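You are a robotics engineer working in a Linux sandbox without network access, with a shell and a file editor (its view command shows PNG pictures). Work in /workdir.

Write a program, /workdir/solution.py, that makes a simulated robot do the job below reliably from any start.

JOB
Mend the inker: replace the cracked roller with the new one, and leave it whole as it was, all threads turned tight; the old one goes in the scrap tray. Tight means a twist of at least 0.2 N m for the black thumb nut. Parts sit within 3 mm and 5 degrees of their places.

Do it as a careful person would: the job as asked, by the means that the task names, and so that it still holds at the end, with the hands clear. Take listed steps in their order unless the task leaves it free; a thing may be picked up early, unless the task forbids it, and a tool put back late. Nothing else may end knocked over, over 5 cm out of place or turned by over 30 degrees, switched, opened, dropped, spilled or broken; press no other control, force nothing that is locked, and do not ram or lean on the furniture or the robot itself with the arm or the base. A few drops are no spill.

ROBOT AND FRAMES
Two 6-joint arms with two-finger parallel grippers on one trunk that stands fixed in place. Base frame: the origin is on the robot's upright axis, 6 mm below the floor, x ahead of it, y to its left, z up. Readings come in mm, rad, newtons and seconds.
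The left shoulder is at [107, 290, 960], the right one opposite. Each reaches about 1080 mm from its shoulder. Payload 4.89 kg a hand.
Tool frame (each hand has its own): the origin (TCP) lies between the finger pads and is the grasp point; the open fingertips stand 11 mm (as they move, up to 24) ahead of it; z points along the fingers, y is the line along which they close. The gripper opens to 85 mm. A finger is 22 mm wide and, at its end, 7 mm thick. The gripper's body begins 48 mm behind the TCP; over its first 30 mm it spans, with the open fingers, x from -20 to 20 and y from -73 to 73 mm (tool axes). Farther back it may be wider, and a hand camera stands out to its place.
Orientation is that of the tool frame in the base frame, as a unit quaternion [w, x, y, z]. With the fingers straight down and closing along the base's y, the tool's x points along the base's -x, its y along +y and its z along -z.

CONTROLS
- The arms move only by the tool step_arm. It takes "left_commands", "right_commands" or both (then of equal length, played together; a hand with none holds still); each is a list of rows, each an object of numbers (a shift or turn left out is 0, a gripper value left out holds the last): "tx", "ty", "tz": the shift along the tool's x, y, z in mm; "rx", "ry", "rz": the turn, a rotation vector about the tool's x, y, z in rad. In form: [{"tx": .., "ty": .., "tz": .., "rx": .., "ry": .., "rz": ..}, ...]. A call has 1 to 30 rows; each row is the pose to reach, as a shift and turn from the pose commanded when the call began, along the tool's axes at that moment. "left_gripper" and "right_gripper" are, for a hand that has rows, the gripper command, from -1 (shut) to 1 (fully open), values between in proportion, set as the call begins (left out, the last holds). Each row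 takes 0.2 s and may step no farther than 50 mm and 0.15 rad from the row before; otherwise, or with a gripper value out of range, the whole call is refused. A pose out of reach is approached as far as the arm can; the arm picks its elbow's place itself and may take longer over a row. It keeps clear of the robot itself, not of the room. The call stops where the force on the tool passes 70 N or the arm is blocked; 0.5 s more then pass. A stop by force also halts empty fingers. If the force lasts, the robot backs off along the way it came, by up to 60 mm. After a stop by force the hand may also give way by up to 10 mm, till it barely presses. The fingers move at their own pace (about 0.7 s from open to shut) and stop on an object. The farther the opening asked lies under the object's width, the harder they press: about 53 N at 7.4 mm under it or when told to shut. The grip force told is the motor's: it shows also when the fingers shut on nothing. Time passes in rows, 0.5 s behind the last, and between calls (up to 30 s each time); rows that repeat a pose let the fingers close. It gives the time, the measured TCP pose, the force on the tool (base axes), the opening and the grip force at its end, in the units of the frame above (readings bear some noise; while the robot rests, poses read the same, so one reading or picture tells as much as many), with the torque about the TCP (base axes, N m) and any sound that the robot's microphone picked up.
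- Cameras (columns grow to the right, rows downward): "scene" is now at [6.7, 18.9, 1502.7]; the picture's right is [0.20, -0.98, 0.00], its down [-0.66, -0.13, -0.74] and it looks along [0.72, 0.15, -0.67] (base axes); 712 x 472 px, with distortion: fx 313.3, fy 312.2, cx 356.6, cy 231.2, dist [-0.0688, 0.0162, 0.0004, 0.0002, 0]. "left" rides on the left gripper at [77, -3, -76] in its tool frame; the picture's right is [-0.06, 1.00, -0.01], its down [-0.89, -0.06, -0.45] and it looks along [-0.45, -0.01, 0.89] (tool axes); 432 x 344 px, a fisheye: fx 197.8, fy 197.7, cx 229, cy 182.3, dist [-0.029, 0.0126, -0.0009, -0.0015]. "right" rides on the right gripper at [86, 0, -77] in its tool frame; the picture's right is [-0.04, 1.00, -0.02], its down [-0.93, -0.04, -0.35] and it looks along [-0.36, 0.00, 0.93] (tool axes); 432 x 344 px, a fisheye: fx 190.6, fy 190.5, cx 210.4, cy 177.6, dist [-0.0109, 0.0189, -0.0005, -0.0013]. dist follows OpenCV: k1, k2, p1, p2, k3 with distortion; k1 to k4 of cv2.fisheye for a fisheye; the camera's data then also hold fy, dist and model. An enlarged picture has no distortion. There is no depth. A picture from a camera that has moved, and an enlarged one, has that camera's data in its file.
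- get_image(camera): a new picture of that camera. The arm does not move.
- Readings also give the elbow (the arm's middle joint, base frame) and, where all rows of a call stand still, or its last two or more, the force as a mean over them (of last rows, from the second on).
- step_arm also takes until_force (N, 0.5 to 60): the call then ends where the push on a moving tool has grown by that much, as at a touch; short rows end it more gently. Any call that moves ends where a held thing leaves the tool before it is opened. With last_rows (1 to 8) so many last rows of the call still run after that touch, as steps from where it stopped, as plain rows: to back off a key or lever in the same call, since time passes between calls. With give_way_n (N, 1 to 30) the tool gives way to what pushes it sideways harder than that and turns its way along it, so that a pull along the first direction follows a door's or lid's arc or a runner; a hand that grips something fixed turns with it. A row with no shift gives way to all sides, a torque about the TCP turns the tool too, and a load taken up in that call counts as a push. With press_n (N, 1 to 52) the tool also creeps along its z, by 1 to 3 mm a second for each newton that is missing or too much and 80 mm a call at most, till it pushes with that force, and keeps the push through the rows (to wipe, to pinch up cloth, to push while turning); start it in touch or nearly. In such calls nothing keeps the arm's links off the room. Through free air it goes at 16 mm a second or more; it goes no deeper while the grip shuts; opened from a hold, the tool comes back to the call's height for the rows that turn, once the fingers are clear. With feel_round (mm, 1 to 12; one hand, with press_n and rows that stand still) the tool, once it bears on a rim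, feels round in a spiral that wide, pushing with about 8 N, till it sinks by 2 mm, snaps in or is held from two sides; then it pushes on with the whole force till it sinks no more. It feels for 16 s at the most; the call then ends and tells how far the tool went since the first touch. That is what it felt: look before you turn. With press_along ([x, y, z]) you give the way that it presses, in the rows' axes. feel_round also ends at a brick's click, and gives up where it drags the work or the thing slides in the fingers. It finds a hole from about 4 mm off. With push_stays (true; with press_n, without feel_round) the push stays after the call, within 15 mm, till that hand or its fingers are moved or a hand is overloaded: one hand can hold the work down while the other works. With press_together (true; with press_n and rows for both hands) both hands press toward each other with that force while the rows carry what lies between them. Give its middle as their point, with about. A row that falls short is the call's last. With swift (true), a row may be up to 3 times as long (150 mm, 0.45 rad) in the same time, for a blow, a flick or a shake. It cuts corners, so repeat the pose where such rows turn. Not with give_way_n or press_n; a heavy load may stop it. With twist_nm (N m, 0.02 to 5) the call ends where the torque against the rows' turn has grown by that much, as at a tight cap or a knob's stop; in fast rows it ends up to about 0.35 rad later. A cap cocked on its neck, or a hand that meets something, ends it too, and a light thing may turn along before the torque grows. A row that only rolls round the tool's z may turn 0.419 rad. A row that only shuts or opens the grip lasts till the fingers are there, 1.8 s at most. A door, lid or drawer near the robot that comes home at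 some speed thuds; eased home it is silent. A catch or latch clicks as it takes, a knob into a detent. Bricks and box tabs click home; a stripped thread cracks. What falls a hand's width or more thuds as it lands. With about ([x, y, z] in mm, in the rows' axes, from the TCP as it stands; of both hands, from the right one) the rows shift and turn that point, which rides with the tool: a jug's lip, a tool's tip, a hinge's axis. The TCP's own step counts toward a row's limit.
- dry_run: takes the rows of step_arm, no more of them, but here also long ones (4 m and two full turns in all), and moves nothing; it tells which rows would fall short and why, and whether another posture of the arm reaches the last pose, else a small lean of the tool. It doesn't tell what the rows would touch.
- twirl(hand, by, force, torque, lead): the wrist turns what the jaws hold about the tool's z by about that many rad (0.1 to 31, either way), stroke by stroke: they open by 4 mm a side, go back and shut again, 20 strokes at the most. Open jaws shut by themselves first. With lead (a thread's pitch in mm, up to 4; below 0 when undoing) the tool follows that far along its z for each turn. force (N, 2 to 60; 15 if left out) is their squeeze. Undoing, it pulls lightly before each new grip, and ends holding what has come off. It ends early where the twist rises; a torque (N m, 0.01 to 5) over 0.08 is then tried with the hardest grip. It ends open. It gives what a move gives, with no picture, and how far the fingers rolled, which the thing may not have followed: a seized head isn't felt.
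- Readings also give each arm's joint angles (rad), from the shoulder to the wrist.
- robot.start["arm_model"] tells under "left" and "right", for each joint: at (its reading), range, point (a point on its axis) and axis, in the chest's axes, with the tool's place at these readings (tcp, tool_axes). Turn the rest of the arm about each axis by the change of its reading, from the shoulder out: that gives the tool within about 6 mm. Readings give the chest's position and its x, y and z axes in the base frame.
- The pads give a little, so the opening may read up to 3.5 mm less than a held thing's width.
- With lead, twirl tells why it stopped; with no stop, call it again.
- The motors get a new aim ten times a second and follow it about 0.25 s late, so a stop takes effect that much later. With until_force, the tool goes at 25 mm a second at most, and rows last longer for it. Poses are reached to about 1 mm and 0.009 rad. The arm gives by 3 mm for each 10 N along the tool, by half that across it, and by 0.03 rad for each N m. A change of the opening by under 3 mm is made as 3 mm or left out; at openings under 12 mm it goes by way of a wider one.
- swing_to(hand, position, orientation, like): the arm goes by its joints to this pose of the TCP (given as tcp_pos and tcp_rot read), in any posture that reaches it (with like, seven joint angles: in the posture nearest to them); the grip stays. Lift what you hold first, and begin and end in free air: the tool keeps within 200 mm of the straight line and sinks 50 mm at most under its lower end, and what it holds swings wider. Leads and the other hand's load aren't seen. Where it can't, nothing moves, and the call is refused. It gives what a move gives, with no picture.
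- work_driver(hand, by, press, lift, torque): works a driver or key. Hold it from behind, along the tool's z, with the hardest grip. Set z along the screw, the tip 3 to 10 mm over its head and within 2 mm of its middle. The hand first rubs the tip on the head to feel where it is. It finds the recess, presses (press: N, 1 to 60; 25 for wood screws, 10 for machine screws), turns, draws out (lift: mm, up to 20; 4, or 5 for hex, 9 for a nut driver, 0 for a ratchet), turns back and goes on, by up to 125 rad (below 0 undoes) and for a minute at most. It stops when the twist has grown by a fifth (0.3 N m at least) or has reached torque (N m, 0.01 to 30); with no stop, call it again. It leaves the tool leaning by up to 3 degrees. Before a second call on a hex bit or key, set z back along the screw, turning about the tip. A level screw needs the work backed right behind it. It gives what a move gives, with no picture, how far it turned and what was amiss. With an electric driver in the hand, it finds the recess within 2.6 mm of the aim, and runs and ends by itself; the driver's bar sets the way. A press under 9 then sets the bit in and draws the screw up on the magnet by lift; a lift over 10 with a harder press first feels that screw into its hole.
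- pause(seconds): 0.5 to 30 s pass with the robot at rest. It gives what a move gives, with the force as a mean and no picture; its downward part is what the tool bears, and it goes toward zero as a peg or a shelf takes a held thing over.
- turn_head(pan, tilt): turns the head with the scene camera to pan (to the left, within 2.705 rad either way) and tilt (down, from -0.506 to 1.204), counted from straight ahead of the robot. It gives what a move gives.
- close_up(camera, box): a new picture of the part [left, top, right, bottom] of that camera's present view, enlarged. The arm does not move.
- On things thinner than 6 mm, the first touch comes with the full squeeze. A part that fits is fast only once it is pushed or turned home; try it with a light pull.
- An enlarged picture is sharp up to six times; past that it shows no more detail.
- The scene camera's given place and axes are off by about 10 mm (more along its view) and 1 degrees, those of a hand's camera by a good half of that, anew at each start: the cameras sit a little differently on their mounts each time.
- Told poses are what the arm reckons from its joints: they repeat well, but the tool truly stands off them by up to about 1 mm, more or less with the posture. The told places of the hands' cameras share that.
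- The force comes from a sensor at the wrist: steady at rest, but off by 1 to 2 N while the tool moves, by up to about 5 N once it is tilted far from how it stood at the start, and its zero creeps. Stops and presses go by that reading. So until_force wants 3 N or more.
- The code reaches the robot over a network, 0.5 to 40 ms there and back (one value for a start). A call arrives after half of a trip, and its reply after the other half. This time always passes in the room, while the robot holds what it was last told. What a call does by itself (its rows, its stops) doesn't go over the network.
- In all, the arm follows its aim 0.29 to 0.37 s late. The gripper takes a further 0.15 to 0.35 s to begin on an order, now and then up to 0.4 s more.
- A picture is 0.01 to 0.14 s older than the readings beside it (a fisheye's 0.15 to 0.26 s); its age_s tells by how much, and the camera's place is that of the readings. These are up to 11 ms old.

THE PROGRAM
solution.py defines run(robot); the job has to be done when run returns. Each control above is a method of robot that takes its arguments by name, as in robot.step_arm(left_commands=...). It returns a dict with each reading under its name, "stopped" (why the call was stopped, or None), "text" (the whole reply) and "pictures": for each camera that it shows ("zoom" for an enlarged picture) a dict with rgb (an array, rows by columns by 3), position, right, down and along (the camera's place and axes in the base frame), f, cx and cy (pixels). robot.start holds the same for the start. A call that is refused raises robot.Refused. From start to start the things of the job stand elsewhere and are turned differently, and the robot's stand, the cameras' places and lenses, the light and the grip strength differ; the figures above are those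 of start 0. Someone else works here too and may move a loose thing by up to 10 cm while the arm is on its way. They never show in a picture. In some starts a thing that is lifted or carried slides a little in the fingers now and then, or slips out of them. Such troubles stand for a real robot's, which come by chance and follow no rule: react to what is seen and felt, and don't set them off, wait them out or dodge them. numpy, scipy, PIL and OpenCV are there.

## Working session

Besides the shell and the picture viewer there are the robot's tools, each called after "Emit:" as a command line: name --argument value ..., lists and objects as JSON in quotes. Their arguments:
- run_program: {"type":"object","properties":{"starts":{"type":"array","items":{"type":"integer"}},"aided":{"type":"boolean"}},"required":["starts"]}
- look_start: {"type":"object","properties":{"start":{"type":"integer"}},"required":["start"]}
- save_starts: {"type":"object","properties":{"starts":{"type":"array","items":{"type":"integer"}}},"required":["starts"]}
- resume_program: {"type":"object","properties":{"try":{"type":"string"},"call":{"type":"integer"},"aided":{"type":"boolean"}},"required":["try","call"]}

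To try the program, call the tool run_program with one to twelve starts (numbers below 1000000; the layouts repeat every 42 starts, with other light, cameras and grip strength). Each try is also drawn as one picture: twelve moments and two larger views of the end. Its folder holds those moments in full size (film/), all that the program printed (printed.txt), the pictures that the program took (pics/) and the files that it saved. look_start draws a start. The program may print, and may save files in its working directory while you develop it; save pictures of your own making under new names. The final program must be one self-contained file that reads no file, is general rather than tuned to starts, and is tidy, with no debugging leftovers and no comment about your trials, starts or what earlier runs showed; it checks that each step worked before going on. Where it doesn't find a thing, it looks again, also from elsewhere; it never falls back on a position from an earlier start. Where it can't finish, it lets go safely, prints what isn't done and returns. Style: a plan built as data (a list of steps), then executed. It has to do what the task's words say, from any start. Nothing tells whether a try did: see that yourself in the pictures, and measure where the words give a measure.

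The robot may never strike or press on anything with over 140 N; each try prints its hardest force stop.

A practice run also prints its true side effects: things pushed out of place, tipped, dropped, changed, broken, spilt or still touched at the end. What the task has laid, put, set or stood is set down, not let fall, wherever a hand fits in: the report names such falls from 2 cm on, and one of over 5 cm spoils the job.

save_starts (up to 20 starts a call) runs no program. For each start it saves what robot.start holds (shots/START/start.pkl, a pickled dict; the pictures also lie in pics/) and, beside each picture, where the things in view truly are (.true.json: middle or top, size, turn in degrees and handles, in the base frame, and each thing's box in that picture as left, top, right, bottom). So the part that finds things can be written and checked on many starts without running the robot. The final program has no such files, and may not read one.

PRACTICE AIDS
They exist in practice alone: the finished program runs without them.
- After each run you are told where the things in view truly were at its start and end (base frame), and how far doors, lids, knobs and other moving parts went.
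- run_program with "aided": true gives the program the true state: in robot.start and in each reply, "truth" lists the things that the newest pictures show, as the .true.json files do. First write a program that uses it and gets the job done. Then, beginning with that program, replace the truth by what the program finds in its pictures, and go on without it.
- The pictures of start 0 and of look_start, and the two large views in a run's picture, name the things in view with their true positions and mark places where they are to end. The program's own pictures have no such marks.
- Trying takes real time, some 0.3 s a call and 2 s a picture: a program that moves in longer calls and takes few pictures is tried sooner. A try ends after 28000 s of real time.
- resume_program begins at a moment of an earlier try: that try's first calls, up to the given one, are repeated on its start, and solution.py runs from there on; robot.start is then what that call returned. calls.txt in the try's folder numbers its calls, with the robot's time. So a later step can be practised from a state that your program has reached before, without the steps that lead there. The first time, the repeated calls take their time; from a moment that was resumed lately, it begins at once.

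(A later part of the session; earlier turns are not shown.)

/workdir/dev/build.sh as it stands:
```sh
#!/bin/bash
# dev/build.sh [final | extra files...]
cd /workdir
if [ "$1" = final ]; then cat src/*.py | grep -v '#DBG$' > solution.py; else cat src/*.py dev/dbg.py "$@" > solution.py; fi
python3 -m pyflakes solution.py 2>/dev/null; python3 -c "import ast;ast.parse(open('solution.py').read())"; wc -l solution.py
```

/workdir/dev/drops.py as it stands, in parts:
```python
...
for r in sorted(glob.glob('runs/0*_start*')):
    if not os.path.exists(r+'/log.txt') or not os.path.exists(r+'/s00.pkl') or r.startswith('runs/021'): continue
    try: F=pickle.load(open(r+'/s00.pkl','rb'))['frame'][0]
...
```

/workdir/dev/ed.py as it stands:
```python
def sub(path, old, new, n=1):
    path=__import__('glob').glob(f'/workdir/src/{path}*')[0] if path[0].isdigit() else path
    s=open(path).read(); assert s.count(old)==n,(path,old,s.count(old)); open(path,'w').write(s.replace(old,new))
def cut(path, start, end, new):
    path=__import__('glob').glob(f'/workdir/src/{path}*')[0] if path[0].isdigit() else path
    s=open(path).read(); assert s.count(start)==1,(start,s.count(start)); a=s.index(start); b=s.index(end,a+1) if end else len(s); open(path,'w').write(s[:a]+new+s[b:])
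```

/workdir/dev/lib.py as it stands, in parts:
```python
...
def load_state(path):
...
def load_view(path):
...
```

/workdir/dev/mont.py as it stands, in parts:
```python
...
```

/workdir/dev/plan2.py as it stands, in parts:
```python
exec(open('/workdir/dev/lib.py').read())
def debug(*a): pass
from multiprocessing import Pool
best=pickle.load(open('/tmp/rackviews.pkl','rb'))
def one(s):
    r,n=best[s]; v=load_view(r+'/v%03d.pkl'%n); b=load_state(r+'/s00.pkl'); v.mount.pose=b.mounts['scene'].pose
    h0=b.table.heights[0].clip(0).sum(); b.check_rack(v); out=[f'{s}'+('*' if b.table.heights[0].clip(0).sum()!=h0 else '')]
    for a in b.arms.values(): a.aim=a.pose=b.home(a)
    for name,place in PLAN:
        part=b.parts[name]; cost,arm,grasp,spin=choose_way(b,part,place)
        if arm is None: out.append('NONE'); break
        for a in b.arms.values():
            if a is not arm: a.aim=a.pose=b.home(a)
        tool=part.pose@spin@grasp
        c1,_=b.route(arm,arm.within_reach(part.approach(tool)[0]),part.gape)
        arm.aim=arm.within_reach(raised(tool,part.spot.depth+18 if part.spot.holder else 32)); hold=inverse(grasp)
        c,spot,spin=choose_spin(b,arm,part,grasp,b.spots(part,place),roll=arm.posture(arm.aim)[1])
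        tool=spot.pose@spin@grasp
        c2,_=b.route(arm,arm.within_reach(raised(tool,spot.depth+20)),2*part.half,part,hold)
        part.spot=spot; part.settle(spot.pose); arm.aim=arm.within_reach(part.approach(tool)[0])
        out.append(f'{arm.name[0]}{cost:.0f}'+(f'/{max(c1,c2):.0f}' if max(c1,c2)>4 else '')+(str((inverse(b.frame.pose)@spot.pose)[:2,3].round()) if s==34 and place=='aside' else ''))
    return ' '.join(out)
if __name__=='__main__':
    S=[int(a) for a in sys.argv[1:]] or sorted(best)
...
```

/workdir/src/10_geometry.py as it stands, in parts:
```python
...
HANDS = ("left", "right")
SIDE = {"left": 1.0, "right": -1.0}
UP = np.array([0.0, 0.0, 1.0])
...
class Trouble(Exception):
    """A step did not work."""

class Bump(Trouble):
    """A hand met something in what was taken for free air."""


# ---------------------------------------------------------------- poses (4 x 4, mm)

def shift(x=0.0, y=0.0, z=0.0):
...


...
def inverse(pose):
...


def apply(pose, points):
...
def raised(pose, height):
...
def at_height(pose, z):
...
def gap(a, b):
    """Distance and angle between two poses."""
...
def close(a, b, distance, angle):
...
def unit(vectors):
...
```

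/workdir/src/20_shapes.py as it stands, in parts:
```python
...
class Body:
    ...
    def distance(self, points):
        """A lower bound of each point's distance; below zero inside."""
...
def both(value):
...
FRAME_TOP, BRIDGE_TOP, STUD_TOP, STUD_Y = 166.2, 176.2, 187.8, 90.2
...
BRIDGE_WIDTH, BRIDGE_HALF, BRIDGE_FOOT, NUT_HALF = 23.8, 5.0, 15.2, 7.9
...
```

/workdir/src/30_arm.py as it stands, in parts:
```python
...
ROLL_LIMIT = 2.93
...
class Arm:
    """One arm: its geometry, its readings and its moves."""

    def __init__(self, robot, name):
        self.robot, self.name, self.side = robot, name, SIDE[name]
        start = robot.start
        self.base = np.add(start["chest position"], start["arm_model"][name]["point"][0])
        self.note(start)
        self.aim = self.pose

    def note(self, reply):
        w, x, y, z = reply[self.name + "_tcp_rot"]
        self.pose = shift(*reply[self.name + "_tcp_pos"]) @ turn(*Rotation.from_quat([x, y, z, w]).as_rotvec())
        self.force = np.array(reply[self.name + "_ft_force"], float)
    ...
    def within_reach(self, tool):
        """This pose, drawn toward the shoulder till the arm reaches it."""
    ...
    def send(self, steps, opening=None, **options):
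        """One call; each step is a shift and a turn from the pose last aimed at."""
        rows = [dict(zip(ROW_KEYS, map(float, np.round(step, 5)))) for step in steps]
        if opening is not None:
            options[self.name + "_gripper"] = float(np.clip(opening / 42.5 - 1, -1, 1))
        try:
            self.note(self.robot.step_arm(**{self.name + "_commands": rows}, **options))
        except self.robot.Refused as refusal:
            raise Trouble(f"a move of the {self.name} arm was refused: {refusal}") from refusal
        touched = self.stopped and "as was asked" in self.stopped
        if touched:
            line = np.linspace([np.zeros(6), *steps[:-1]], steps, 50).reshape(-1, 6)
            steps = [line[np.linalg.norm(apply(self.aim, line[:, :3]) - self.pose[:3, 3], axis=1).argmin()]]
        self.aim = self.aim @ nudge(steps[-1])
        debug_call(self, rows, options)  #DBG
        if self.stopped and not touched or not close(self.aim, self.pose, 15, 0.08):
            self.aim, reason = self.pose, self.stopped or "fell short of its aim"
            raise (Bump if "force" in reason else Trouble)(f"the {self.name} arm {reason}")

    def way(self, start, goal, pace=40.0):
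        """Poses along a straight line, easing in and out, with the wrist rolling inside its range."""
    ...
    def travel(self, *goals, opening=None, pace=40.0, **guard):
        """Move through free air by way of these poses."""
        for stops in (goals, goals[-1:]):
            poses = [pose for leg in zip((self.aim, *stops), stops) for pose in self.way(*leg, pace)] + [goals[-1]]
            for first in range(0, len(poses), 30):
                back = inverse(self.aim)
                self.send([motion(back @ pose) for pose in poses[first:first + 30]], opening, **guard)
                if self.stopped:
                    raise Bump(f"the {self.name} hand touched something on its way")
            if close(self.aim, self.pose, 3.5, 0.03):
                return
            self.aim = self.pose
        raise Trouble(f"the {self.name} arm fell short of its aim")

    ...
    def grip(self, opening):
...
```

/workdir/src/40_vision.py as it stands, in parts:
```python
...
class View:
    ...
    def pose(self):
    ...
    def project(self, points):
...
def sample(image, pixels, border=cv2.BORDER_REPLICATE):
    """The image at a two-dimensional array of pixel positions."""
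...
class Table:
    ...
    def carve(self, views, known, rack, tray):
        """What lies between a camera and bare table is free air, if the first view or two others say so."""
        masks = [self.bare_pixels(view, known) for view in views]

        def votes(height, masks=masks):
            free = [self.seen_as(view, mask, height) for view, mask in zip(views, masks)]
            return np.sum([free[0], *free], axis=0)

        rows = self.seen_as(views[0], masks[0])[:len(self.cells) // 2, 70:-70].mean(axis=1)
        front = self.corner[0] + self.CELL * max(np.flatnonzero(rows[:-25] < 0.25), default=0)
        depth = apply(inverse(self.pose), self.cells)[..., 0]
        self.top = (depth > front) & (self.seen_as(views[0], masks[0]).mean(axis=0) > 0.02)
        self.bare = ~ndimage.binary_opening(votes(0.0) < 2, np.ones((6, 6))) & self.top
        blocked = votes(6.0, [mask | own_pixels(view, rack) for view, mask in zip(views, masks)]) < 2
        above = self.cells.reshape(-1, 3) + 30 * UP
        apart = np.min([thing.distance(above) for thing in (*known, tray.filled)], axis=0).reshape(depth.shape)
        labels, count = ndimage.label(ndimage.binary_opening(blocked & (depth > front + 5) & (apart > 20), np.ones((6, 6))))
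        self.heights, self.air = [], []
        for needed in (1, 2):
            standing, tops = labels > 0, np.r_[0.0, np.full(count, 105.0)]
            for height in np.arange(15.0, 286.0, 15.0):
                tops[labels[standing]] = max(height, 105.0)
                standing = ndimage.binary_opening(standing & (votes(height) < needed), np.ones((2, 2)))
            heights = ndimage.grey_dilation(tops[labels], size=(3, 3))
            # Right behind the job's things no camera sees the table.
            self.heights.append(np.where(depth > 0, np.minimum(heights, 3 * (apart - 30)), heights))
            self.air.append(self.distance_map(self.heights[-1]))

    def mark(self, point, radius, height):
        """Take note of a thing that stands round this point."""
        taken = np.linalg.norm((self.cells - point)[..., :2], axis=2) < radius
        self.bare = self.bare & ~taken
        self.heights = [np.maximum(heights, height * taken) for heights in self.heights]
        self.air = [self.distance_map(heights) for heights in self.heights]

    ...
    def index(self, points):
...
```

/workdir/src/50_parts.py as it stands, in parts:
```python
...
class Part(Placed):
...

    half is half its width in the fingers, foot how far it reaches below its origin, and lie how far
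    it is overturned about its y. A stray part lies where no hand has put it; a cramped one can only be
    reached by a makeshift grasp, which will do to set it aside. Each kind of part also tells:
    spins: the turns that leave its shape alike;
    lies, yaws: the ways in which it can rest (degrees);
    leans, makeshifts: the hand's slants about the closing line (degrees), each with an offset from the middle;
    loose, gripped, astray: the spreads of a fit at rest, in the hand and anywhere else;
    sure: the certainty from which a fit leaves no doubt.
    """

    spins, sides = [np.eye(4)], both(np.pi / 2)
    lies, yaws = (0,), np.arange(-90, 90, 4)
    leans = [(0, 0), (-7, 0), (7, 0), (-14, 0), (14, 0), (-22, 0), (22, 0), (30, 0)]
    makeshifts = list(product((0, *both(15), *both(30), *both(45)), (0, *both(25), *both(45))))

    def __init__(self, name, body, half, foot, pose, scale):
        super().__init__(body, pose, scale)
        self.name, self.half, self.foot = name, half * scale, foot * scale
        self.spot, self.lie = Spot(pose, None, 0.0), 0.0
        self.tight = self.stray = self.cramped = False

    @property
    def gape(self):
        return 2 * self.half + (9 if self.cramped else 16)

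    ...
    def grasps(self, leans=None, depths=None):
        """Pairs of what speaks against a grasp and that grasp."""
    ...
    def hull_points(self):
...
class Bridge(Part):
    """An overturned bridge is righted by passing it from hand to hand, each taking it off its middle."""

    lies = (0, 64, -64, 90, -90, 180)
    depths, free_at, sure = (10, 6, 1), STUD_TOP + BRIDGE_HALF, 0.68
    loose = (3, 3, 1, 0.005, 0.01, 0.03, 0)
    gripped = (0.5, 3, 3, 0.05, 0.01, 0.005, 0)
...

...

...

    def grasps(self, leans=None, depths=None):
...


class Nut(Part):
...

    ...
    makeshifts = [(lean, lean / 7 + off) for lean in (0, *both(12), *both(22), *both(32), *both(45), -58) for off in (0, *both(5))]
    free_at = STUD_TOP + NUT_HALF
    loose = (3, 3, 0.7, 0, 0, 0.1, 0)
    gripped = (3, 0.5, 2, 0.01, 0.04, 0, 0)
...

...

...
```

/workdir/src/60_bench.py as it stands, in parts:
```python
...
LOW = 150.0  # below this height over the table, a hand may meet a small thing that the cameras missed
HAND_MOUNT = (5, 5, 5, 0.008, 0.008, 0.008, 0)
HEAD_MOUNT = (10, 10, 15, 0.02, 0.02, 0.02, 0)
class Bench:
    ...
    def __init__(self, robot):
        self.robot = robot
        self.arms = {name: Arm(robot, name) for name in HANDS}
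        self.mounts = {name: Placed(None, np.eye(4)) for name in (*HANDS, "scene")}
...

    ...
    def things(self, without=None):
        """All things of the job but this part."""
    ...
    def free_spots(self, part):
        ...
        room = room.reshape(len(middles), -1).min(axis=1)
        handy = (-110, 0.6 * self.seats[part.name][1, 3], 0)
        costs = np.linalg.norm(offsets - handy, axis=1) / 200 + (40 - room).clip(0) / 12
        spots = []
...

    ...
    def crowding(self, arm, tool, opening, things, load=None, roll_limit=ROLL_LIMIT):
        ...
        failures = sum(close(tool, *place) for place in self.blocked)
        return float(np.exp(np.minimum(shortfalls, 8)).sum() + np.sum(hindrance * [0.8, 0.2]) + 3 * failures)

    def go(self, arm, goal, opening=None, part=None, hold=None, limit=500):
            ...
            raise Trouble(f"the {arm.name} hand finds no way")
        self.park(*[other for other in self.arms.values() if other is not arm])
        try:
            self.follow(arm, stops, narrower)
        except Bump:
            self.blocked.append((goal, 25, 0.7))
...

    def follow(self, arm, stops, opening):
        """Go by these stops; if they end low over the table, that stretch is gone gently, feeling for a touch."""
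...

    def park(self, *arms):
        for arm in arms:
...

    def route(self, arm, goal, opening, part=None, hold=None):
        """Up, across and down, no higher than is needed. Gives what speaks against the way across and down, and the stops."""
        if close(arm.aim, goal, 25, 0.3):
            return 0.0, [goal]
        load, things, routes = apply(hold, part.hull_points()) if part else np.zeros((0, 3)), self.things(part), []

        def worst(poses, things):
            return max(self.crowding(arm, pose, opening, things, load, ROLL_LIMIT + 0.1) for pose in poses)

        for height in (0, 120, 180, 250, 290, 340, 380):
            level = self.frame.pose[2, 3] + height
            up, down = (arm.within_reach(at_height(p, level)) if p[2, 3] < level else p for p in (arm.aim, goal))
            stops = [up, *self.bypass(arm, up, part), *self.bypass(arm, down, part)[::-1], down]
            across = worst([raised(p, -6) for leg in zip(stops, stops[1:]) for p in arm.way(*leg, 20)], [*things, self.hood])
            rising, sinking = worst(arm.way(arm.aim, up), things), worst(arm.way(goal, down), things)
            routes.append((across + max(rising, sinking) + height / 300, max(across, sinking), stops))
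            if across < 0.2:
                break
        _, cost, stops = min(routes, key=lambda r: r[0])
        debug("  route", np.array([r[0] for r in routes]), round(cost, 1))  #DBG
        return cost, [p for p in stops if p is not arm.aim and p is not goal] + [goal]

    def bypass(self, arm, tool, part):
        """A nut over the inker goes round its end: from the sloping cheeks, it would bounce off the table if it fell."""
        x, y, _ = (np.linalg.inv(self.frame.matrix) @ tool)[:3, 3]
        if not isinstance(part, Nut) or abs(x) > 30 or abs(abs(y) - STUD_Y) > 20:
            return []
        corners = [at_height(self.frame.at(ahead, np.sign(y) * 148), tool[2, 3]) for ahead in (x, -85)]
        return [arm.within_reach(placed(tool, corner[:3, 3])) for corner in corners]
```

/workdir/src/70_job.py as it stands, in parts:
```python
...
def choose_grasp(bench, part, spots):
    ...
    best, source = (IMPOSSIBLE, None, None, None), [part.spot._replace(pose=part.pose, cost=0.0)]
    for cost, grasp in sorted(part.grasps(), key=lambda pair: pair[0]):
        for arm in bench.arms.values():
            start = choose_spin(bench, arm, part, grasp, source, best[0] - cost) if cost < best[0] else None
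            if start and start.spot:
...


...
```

```bash
cd /workdir && python3 - <<'E'
import cv2,numpy as np
a=cv2.imread('runs/023_start78/film.png')[600:]
m=cv2.imread('runs/023_start78/map.png'); m=cv2.resize(m,(a.shape[1],int(m.shape[0]*a.shape[1]/m.shape[1])))
cv2.imwrite('/tmp/a.png',np.vstack([a,m]))
E
```

```text
(no output)
```

View /tmp/a.png

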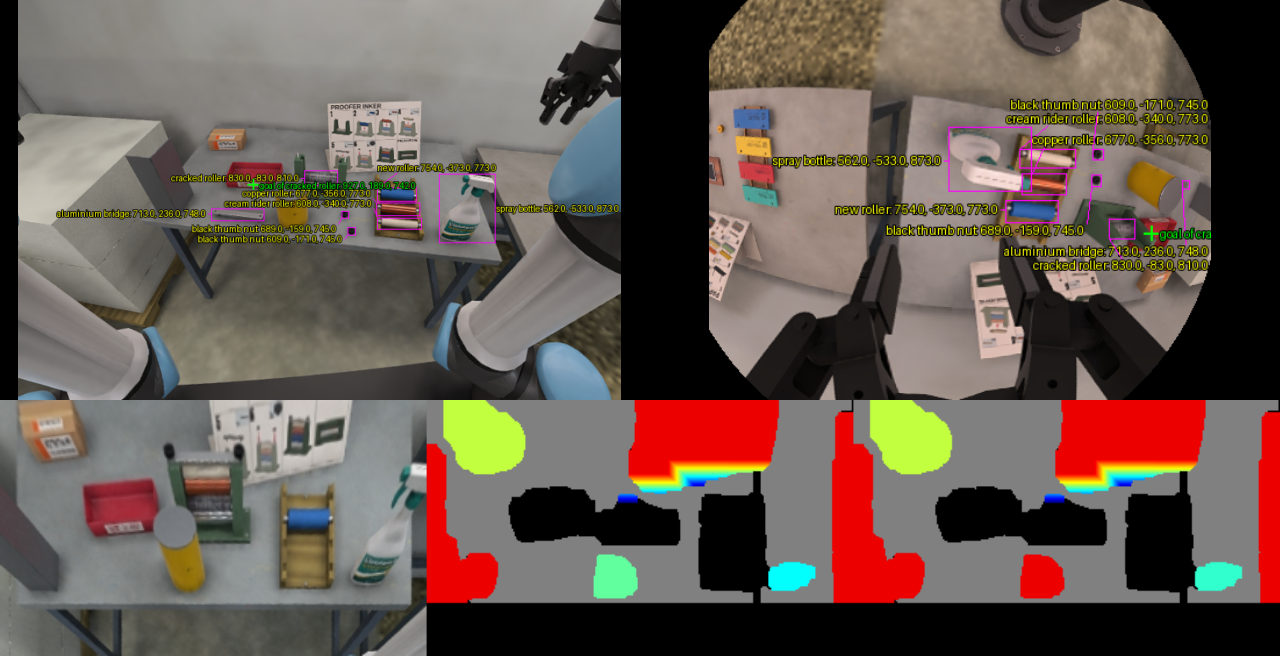

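```bash
cd /workdir && cat > dev/t11.py <<'E'
exec(open('/workdir/dev/lib.py').read())
import re
from multiprocessing import Pool
def debug(*a): pass
def load(r):
    L=open(r+'/log.txt').read().split('STEP 0')[0]
    if len(re.findall(r'  view \d+',L))!=18: return None
    b=load_state(r+'/s00.pkl'); vs=[load_view(r+'/v%03d.pkl'%n) for n in (2,9,10,16,17,4,11)]
    for v in vs: v.mount=b.mounts[v.d['camera']]
    return b,vs[:5]+[b.first[n] for n in HANDS]+vs[5:]
def one(r):
    x=load(r)
    if not x: return []
    b,views=x; tb=b.table; old=tb.heights
    tb.carve(views,b.things(),b.rack,b.tray)
    lab,n=ndimage.label(tb.heights[0]>0); out=[]
    loc=apply(inverse(tb.pose),tb.cells)
    for k in range(1,n+1):
        m=lab==k; c=loc[m].mean(axis=0)
        if m.sum()>1500 or c[0]>150 or abs(c[1])>600: continue
        hs=[old[0][m].max(),old[1][m].max(),tb.heights[0][m].max(),tb.heights[1][m].max()]
        w=tb.cells[m].mean(axis=0); right=unit(np.cross(w-views[0].pose[:3,3],UP))
        pts=w+np.arange(-90,90,2.)[None,:,None]*right+np.arange(360,-60,-3.)[:,None,None]*UP
        im=np.ascontiguousarray(sample(views[0].rgb,views[0].project(pts))[...,::-1])
        for i,(h,col) in enumerate(zip(hs,[(255,0,0),(0,0,255)]*2)):
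            y=int((360-h)/3); x0=[0,12,66,78][i]; cv2.line(im,(x0,y),(x0+12,y),col,2)
        cv2.putText(im,r.split('start')[1],(2,136),0,0.4,(0,255,255),1); out.append(im)
    return out
if __name__=='__main__':
    R=sorted(glob.glob('runs/019*')+glob.glob('runs/02[02-9]*')+glob.glob('runs/03*'))
    if sys.argv[1:]: R=[r for r in R if r[5:8] in sys.argv[1:]]
    with Pool(6) as p: ims=sum(p.map(one,R),[])
    print(len(ims))
    while len(ims)%20: ims.append(ims[0]*0)
    cv2.imwrite('/tmp/a.png',np.vstack([np.hstack(ims[i:i+20]) for i in range(0,len(ims),20)]))
E
OMP_NUM_THREADS=1 python3 dev/t11.py
```

```text
24
```

View /tmp/a.png

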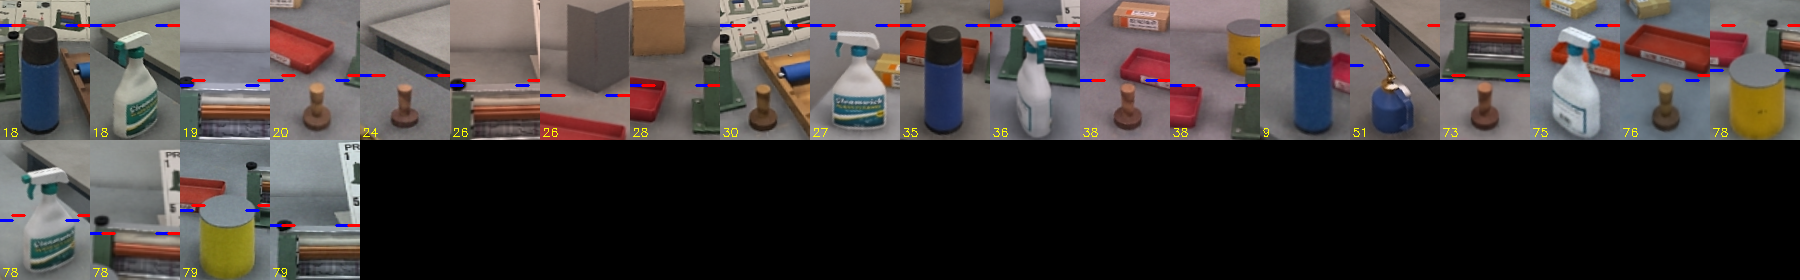

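```bash
cd /workdir && cat > /tmp/e.py <<'E'
exec(open('/workdir/dev/ed.py').read())
sub('40','''        self.heights, self.air = [], []
        for needed in (1, 2):
            standing, tops = labels > 0, np.r_[0.0, np.full(count, 105.0)]
''','''        self.heights, self.air = [], []
        for needed in (1, 2):
            standing, tops = labels > 0, np.r_[0.0, np.full(count, 105.0)]
            shrunk = [ndimage.binary_erosion(mask, iterations=needed) for mask in masks]
''')
sub('40','''                standing = ndimage.binary_opening(standing & (votes(height) < needed), np.ones((2, 2)))
''','''                standing = ndimage.binary_dilation(standing) & (labels > 0) & (votes(height, shrunk) < needed)
                standing = ndimage.binary_opening(standing, np.ones((2, 2)))
''')
E
python3 /tmp/e.py; OMP_NUM_THREADS=1 python3 dev/t11.py
```

```text
24
```

View /tmp/a.png

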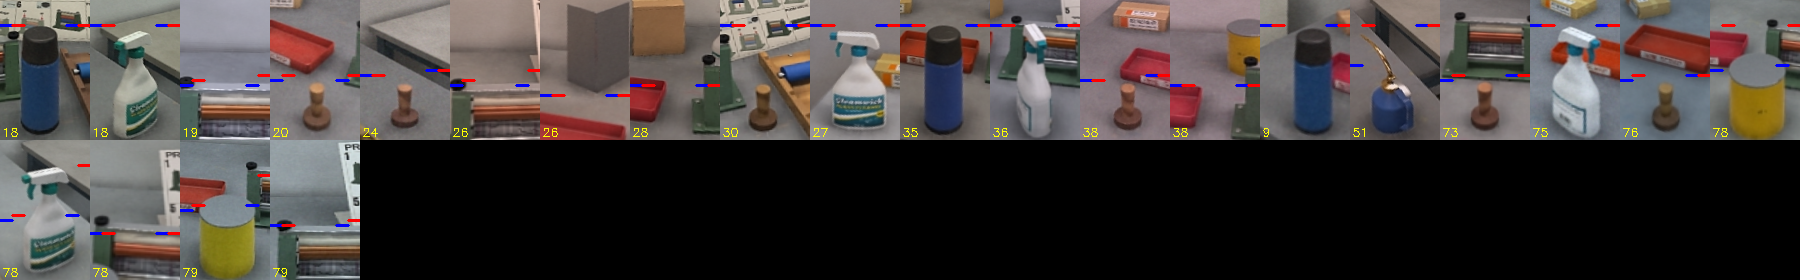

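```bash
cd /workdir && cat > /tmp/e.py <<'E'
exec(open('/workdir/dev/ed.py').read())
sub('40','''standing, tops = labels > 0, np.r_[0.0, np.full(count, 105.0)]''','''standing, tops = labels > 0, np.r_[0.0, np.full(count, 115.0)]''')
sub('40','''max(height, 105.0)''','''max(height + 15, 115.0)''')
sub('10','''

class Bump(Trouble):
    """A hand met something in what was taken for free air."""
''','')
sub('30','''    """One arm: its geometry, its readings and its moves."""

    def __init__(self, robot, name):
        self.robot, self.name, self.side = robot, name, SIDE[name]
''','''    """One arm: its geometry, its readings and its moves. on_bump is told when it meets something unforeseen."""

    def __init__(self, robot, name, on_bump):
        self.robot, self.name, self.side, self.on_bump = robot, name, SIDE[name], on_bump
''')
sub('30','''            raise (Bump if "force" in reason else Trouble)(f"the {self.name} arm {reason}")
''','''            if "force" in reason or "blocked" in reason:
                self.on_bump(self)
            raise Trouble(f"the {self.name} arm {reason}")
''')
sub('30','''                    raise Bump(f"the''','''                    self.on_bump(self)
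                    raise Trouble(f"the''')
sub('60','Arm(robot, name) for','Arm(robot, name, self.note_bump) for')
sub('60','[0.8, 0.2]','[0.7, 0.3]')
sub('60','''HAND_MOUNT = (''','''LEVELS = np.array([0, 75, 95, 120, 150, 180, 235, 255, 275, 300, 340, 380])  # heights at which a hand may cross the table
HAND_MOUNT = (''')
cut('60','''        try:
            self.follow(arm, stops, narrower)''','''    def park(''','''        gentle = [pose[2, 3] < self.frame.pose[2, 3] + LOW and gap(pose, goal)[0] < LOW for pose in last_leg]
        if sum(gentle) > 2:
            swift = stops[:-1] + last_leg[:gentle.index(True)][-1:]
            if swift:
                arm.travel(*swift, opening=narrower)
            arm.travel(goal, opening=narrower, until_force=8)
        else:
            arm.travel(*stops, opening=narrower)
        if opening and narrower is None:
            arm.grip(opening)

    def note_bump(self, arm):
        """Keep later moves off what this arm has met: a thing under the hand, or one that is taller than it seemed."""
        point = arm.pose[:3, 3]
        self.blocked.append((arm.pose, 40, 0.15))
        if "blocked" in arm.stopped:
            self.table.mark(point, 350, 300 * (self.table.heights[0] > 100))
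        elif self.hood.distance(point[None])[0] > 60:
            self.table.mark(point, 25, min(point[2] - self.frame.pose[2, 3] - 15, LOW))

''')
sub('60','''        self.park(*[other for other in self.arms.values() if other is not arm])
        gentle''','''        self.park(*[other for other in self.arms.values() if other is not arm])
        last_leg = arm.way([arm.aim, *stops][-2], goal, 10)
        gentle''')
sub('40','''        taken = np.linalg.norm((self.cells - point)[..., :2], axis=2) < radius
        self.bare = self.bare & ~taken
        self.heights = [np.maximum(heights, height * taken) for heights in self.heights]
''','''        thing = height * (np.linalg.norm((self.cells - point)[..., :2], axis=2) < radius)
        self.bare = self.bare & (thing <= 0)
        self.heights = [np.maximum(heights, thing) for heights in self.heights]
''')
cut('60','''    def route(self''',None,'''    def route(self, arm, goal, opening, part=None, hold=None):
        """The best way to a pose: how crowded it is once the hand has risen, and its stops."""
        if close(arm.aim, goal, 25, 0.3):
            return 0.0, [goal]
        load, things, legs = apply(hold, part.hull_points()) if part else np.zeros((0, 3)), self.things(part), {}

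        def crowding(start, end, upright=False):
            key = start.tobytes(), end.tobytes(), upright
            if key not in legs:
                hindrances, sag = (things, 0) if upright else ([*things, self.hood], 6)
                legs[key] = max(self.crowding(arm, raised(pose, -sag), opening, hindrances, load, ROLL_LIMIT + 0.1)
                                for pose in arm.way(start, end, 20))
            return legs[key]

        best = np.inf, None, None
        for cost, stops in sorted(self.ways(arm, goal, part), key=lambda way: way[0]):
            across = 0.0
            for leg in zip(stops, stops[1:]):
                if cost + across < best[0]:
                    across = max(across, crowding(*leg))
            if cost + across < best[0]:
                rising, sinking = crowding(arm.aim, stops[0], True), crowding(goal, stops[-1], True)
                best = min(best, (cost + across + max(rising, sinking), max(across, sinking), stops), key=lambda way: way[0])
        stops = [arm.aim, *best[2], goal]
        debug("  route", round(best[0], 1), round(best[1], 1), [(inverse(self.frame.pose) @ p)[:3, 3].round().astype(int).tolist() for p in stops])  #DBG
        return best[1], [stop for last, stop in zip(stops, stops[1:]) if stop is not last]

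    def ways(self, arm, goal, part):
        """Ways up, across and down, each with a cost for its height.

        A part that slips from high up can bounce off the table, most of all off the inker's sloping cheeks.
        So it is carried low, and changes its height next to the inker, at one of its exits.
        """
        ground = self.frame.pose[2, 3]

        def column(pose):
            return [arm.within_reach(at_height(pose, level)) if pose[2, 3] < level else pose for level in ground + LEVELS]

        starts, goals = column(arm.aim), column(goal)
        ways = [(2.0, stops) for stops in zip(starts, goals)]
        ends = [pose for pose in (arm.aim, goal) if self.hood.distance(at_height(pose, ground + 70)[None, :3, 3]) < 0]
        if part and len(ends) == 1:
            side = np.copysign(1, (inverse(self.frame.pose) @ ends[0])[1, 3])
            for x, y, cost in part.exits:
                exits = column(at_height(shift(*self.frame.pose[:3, :2] @ (x, side * y)) @ ends[0], ground + 70))
                ways += [(cost, (*a, *b)) for a, b in product(zip(starts, exits), zip(exits, goals))]
        for cost, stops in ways:
            points = np.array([stop[:3, 3] for stop in (arm.aim, *stops, goal)])
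            lengths, heights = np.linalg.norm(np.diff(points[:, :2], axis=0), axis=1), points[:, 2] - ground
            risk = lengths @ np.maximum(heights[:-1], heights[1:]) ** 2 / 3e6 if part else 0.0
            yield cost + risk + np.abs(np.diff(heights)).sum() / 400, stops
''')
sub('50','''    sure: the certainty from which a fit leaves no doubt.
''','''    sure: the certainty from which a fit leaves no doubt;
    exits: the shifts (x, y outward) from over its seat to where it changes its height, each with a cost;
    handy: where it is best set aside (x, y outward).
''')
sub('50','''(0, *both(25), *both(45))))

    def __init__(self, name, body''','''(0, *both(25), *both(45))))
    exits, handy = [(-110, 0, 0.0), (-110, 70, 0.3), (-110, -70, 0.3), (-60, 190, 1.0), (-60, -190, 1.0)], (-110, 0)

    def __init__(self, name, body''')
sub('50','''    lies = (0, 64, -64, 90, -90, 180)
''','''    lies = (0, 64, -64, 90, -90, 180)
    handy = (-175, 0)  # there it also stops a dropped roller
''')
sub('50','''    free_at = STUD_TOP + NUT_HALF
''','''    exits, handy = [(0, 60, 0.0), (0, 95, 0.0), (-30, 60, 0.7), (-110, 0, 1.2)], (-60, 170)
    free_at = STUD_TOP + NUT_HALF
''')
sub('60','''        handy = (-110, 0.6 * self.seats[part.name][1, 3], 0)
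''','''        handy = (part.handy[0], np.copysign(part.handy[1], self.seats[part.name][1, 3]), 0)
''')
sub('70','''    for cost, grasp in sorted(part.grasps(), key=lambda pair: pair[0]):
        for arm in bench.arms.values():
''','''    for awkwardness, grasp in sorted(part.grasps(), key=lambda pair: pair[0]):
        for arm in bench.arms.values():
            cost = awkwardness + (arm.side * bench.seats[part.name][1, 3] < -1)
''')
E
python3 /tmp/e.py; dev/build.sh; cat > /tmp/p.py <<'E'
s=open('/workdir/dev/plan2.py').read()
s=s.replace("c2,_=b.route(","t0=__import__('time').time(); c2,st=b.route(").replace("part.spot=spot; part.settle","""V=os.environ.get('V')
        if V: out.append('\\n'+name+' %.1fs '%(__import__('time').time()-t0)+str([(inverse(b.frame.pose)@p)[:3,3].round().astype(int).tolist() for p in [arm.aim]+st]).replace(' ',''))
        P=np.array([(inverse(b.frame.pose)@p)[:3,3] for p in [arm.aim]+st]); risk=np.linalg.norm(np.diff(P[:,:2],axis=0),axis=1)@np.maximum(P[1:,2],P[:-1,2])**2/3e6
        if risk>5: out.append(f'R{risk:.0f}:')
        part.spot=spot; part.settle""")
s=s.replace("h0=b.table.heights[0]","x=load(r); b.table.carve(x[1],b.things(),b.rack,b.tray) if x else 0; h0=b.table.heights[0]")
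s=s.replace("best=pickle","_s=open('/workdir/dev/t11.py').read(); import re; exec(_s[_s.index('def load'):_s.index('def one')])\nbest=pickle")
s=s.replace("def one(s):","for r in glob.glob('runs/02[3-9]*')+glob.glob('runs/03*'): best[int(r.split('start')[1])]=(r,18)\ndef one(s):")
open('/workdir/dev/plan2.py','w').write(s)
E
python3 /tmp/p.py; V=1 OMP_NUM_THREADS=1 python3 dev/plan2.py 76 78
```

```text
2064 solution.py
76 
left nut 1.4s [[0,97,246],[0,97,255],[-110,97,255],[-110,97,70],[-120,45,46]] l2 
right nut 1.2s [[0,-97,246],[0,-97,255],[-110,-97,255],[-110,-97,70],[-120,-120,46]] r1 
bridge 0.3s [[0,0,239],[0,0,275],[-110,0,275],[-110,0,70],[-195,0,50]] r0 
cream roller 0.3s [[0,0,213],[0,0,255],[-110,0,255],[-110,0,75],[-173,-300,78]] r0 
copper roller 1.4s [[0,1,214],[0,1,255],[-110,-69,255],[-110,-69,180],[-91,-299,180],[-91,-299,78]] R5: r1 
cracked roller 3.1s [[-7,0,213],[-7,0,275],[-67,190,275],[-67,190,255],[54,307,255],[54,307,95]] R9: l2 
new roller 2.3s [[-9,-300,78],[-9,-300,255],[-67,-190,255],[-67,-190,275],[-7,0,275],[-7,0,215]] R8: r2 
copper roller 1.3s [[-91,-299,76],[-91,-299,180],[-110,-69,180],[-110,-69,255],[0,1,255],[0,1,216]] R5: r1 
cream roller 0.7s [[-173,-300,76],[-173,-300,95],[-110,0,95],[-110,0,255],[0,0,255],[0,0,215]] r0 
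bridge 0.7s [[-195,0,62],[-110,0,70],[-110,0,275],[0,0,275],[0,0,241]] r0 
left nut 1.3s [[-120,45,58],[-110,97,70],[-110,97,255],[0,97,255],[0,97,248]] l1 
right nut 0.7s [[-120,-120,58],[-110,-97,70],[-110,-97,255],[0,-97,255],[0,-97,248]] r1
78 
left nut 0.9s [[-1,90,228],[-1,90,235],[-1,185,235],[-1,185,95],[-182,287,95],[-182,287,48]] l10 
right nut 1.1s [[0,-88,227],[0,-88,235],[0,-183,235],[0,-183,180],[-120,-135,180],[-120,-135,46]] r1 
bridge 4.5s [[0,-4,221],[0,-4,255],[-63,182,255],[-60,186,235],[-129,249,235],[-111,273,51]] R7: r24/16 
cream roller 1.5s [[0,0,196],[0,0,235],[-60,-190,235],[-60,-190,150],[-163,-300,150],[-163,-300,73]] r1 
copper roller 1.8s [[1,1,197],[-3,-2,235],[-59,-189,235],[-59,-189,120],[62,-300,120],[62,-300,74]] r2 
cracked roller 2.9s [[-3,18,196],[-3,18,255],[17,308,255],[37,308,92]] R7: l21 
new roller 2.0s [[-10,-318,73],[-10,-318,95],[-59,-208,95],[-59,-208,255],[-16,-29,255],[1,-18,199]] r9 
copper roller 1.4s [[61,-300,72],[61,-300,95],[-59,-189,95],[-59,-189,235],[-3,-2,235],[1,1,199]] r2 
cream roller 1.5s [[-163,-300,71],[-163,-300,150],[-60,-190,150],[-60,-190,235],[0,0,235],[0,0,198]] r1 
bridge 5.9s [[-111,273,63],[-129,249,235],[-60,186,235],[-63,182,255],[0,-4,255],[0,-4,223]] R7: r23/10 
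left nut 0.9s [[-183,285,60],[-183,285,95],[-1,185,95],[-1,185,235],[-1,90,235],[-1,90,230]] l9 
right nut 0.6s [[-120,-135,58],[-120,-135,180],[0,-183,180],[0,-183,235],[0,-88,235],[0,-88,229]] r1
```

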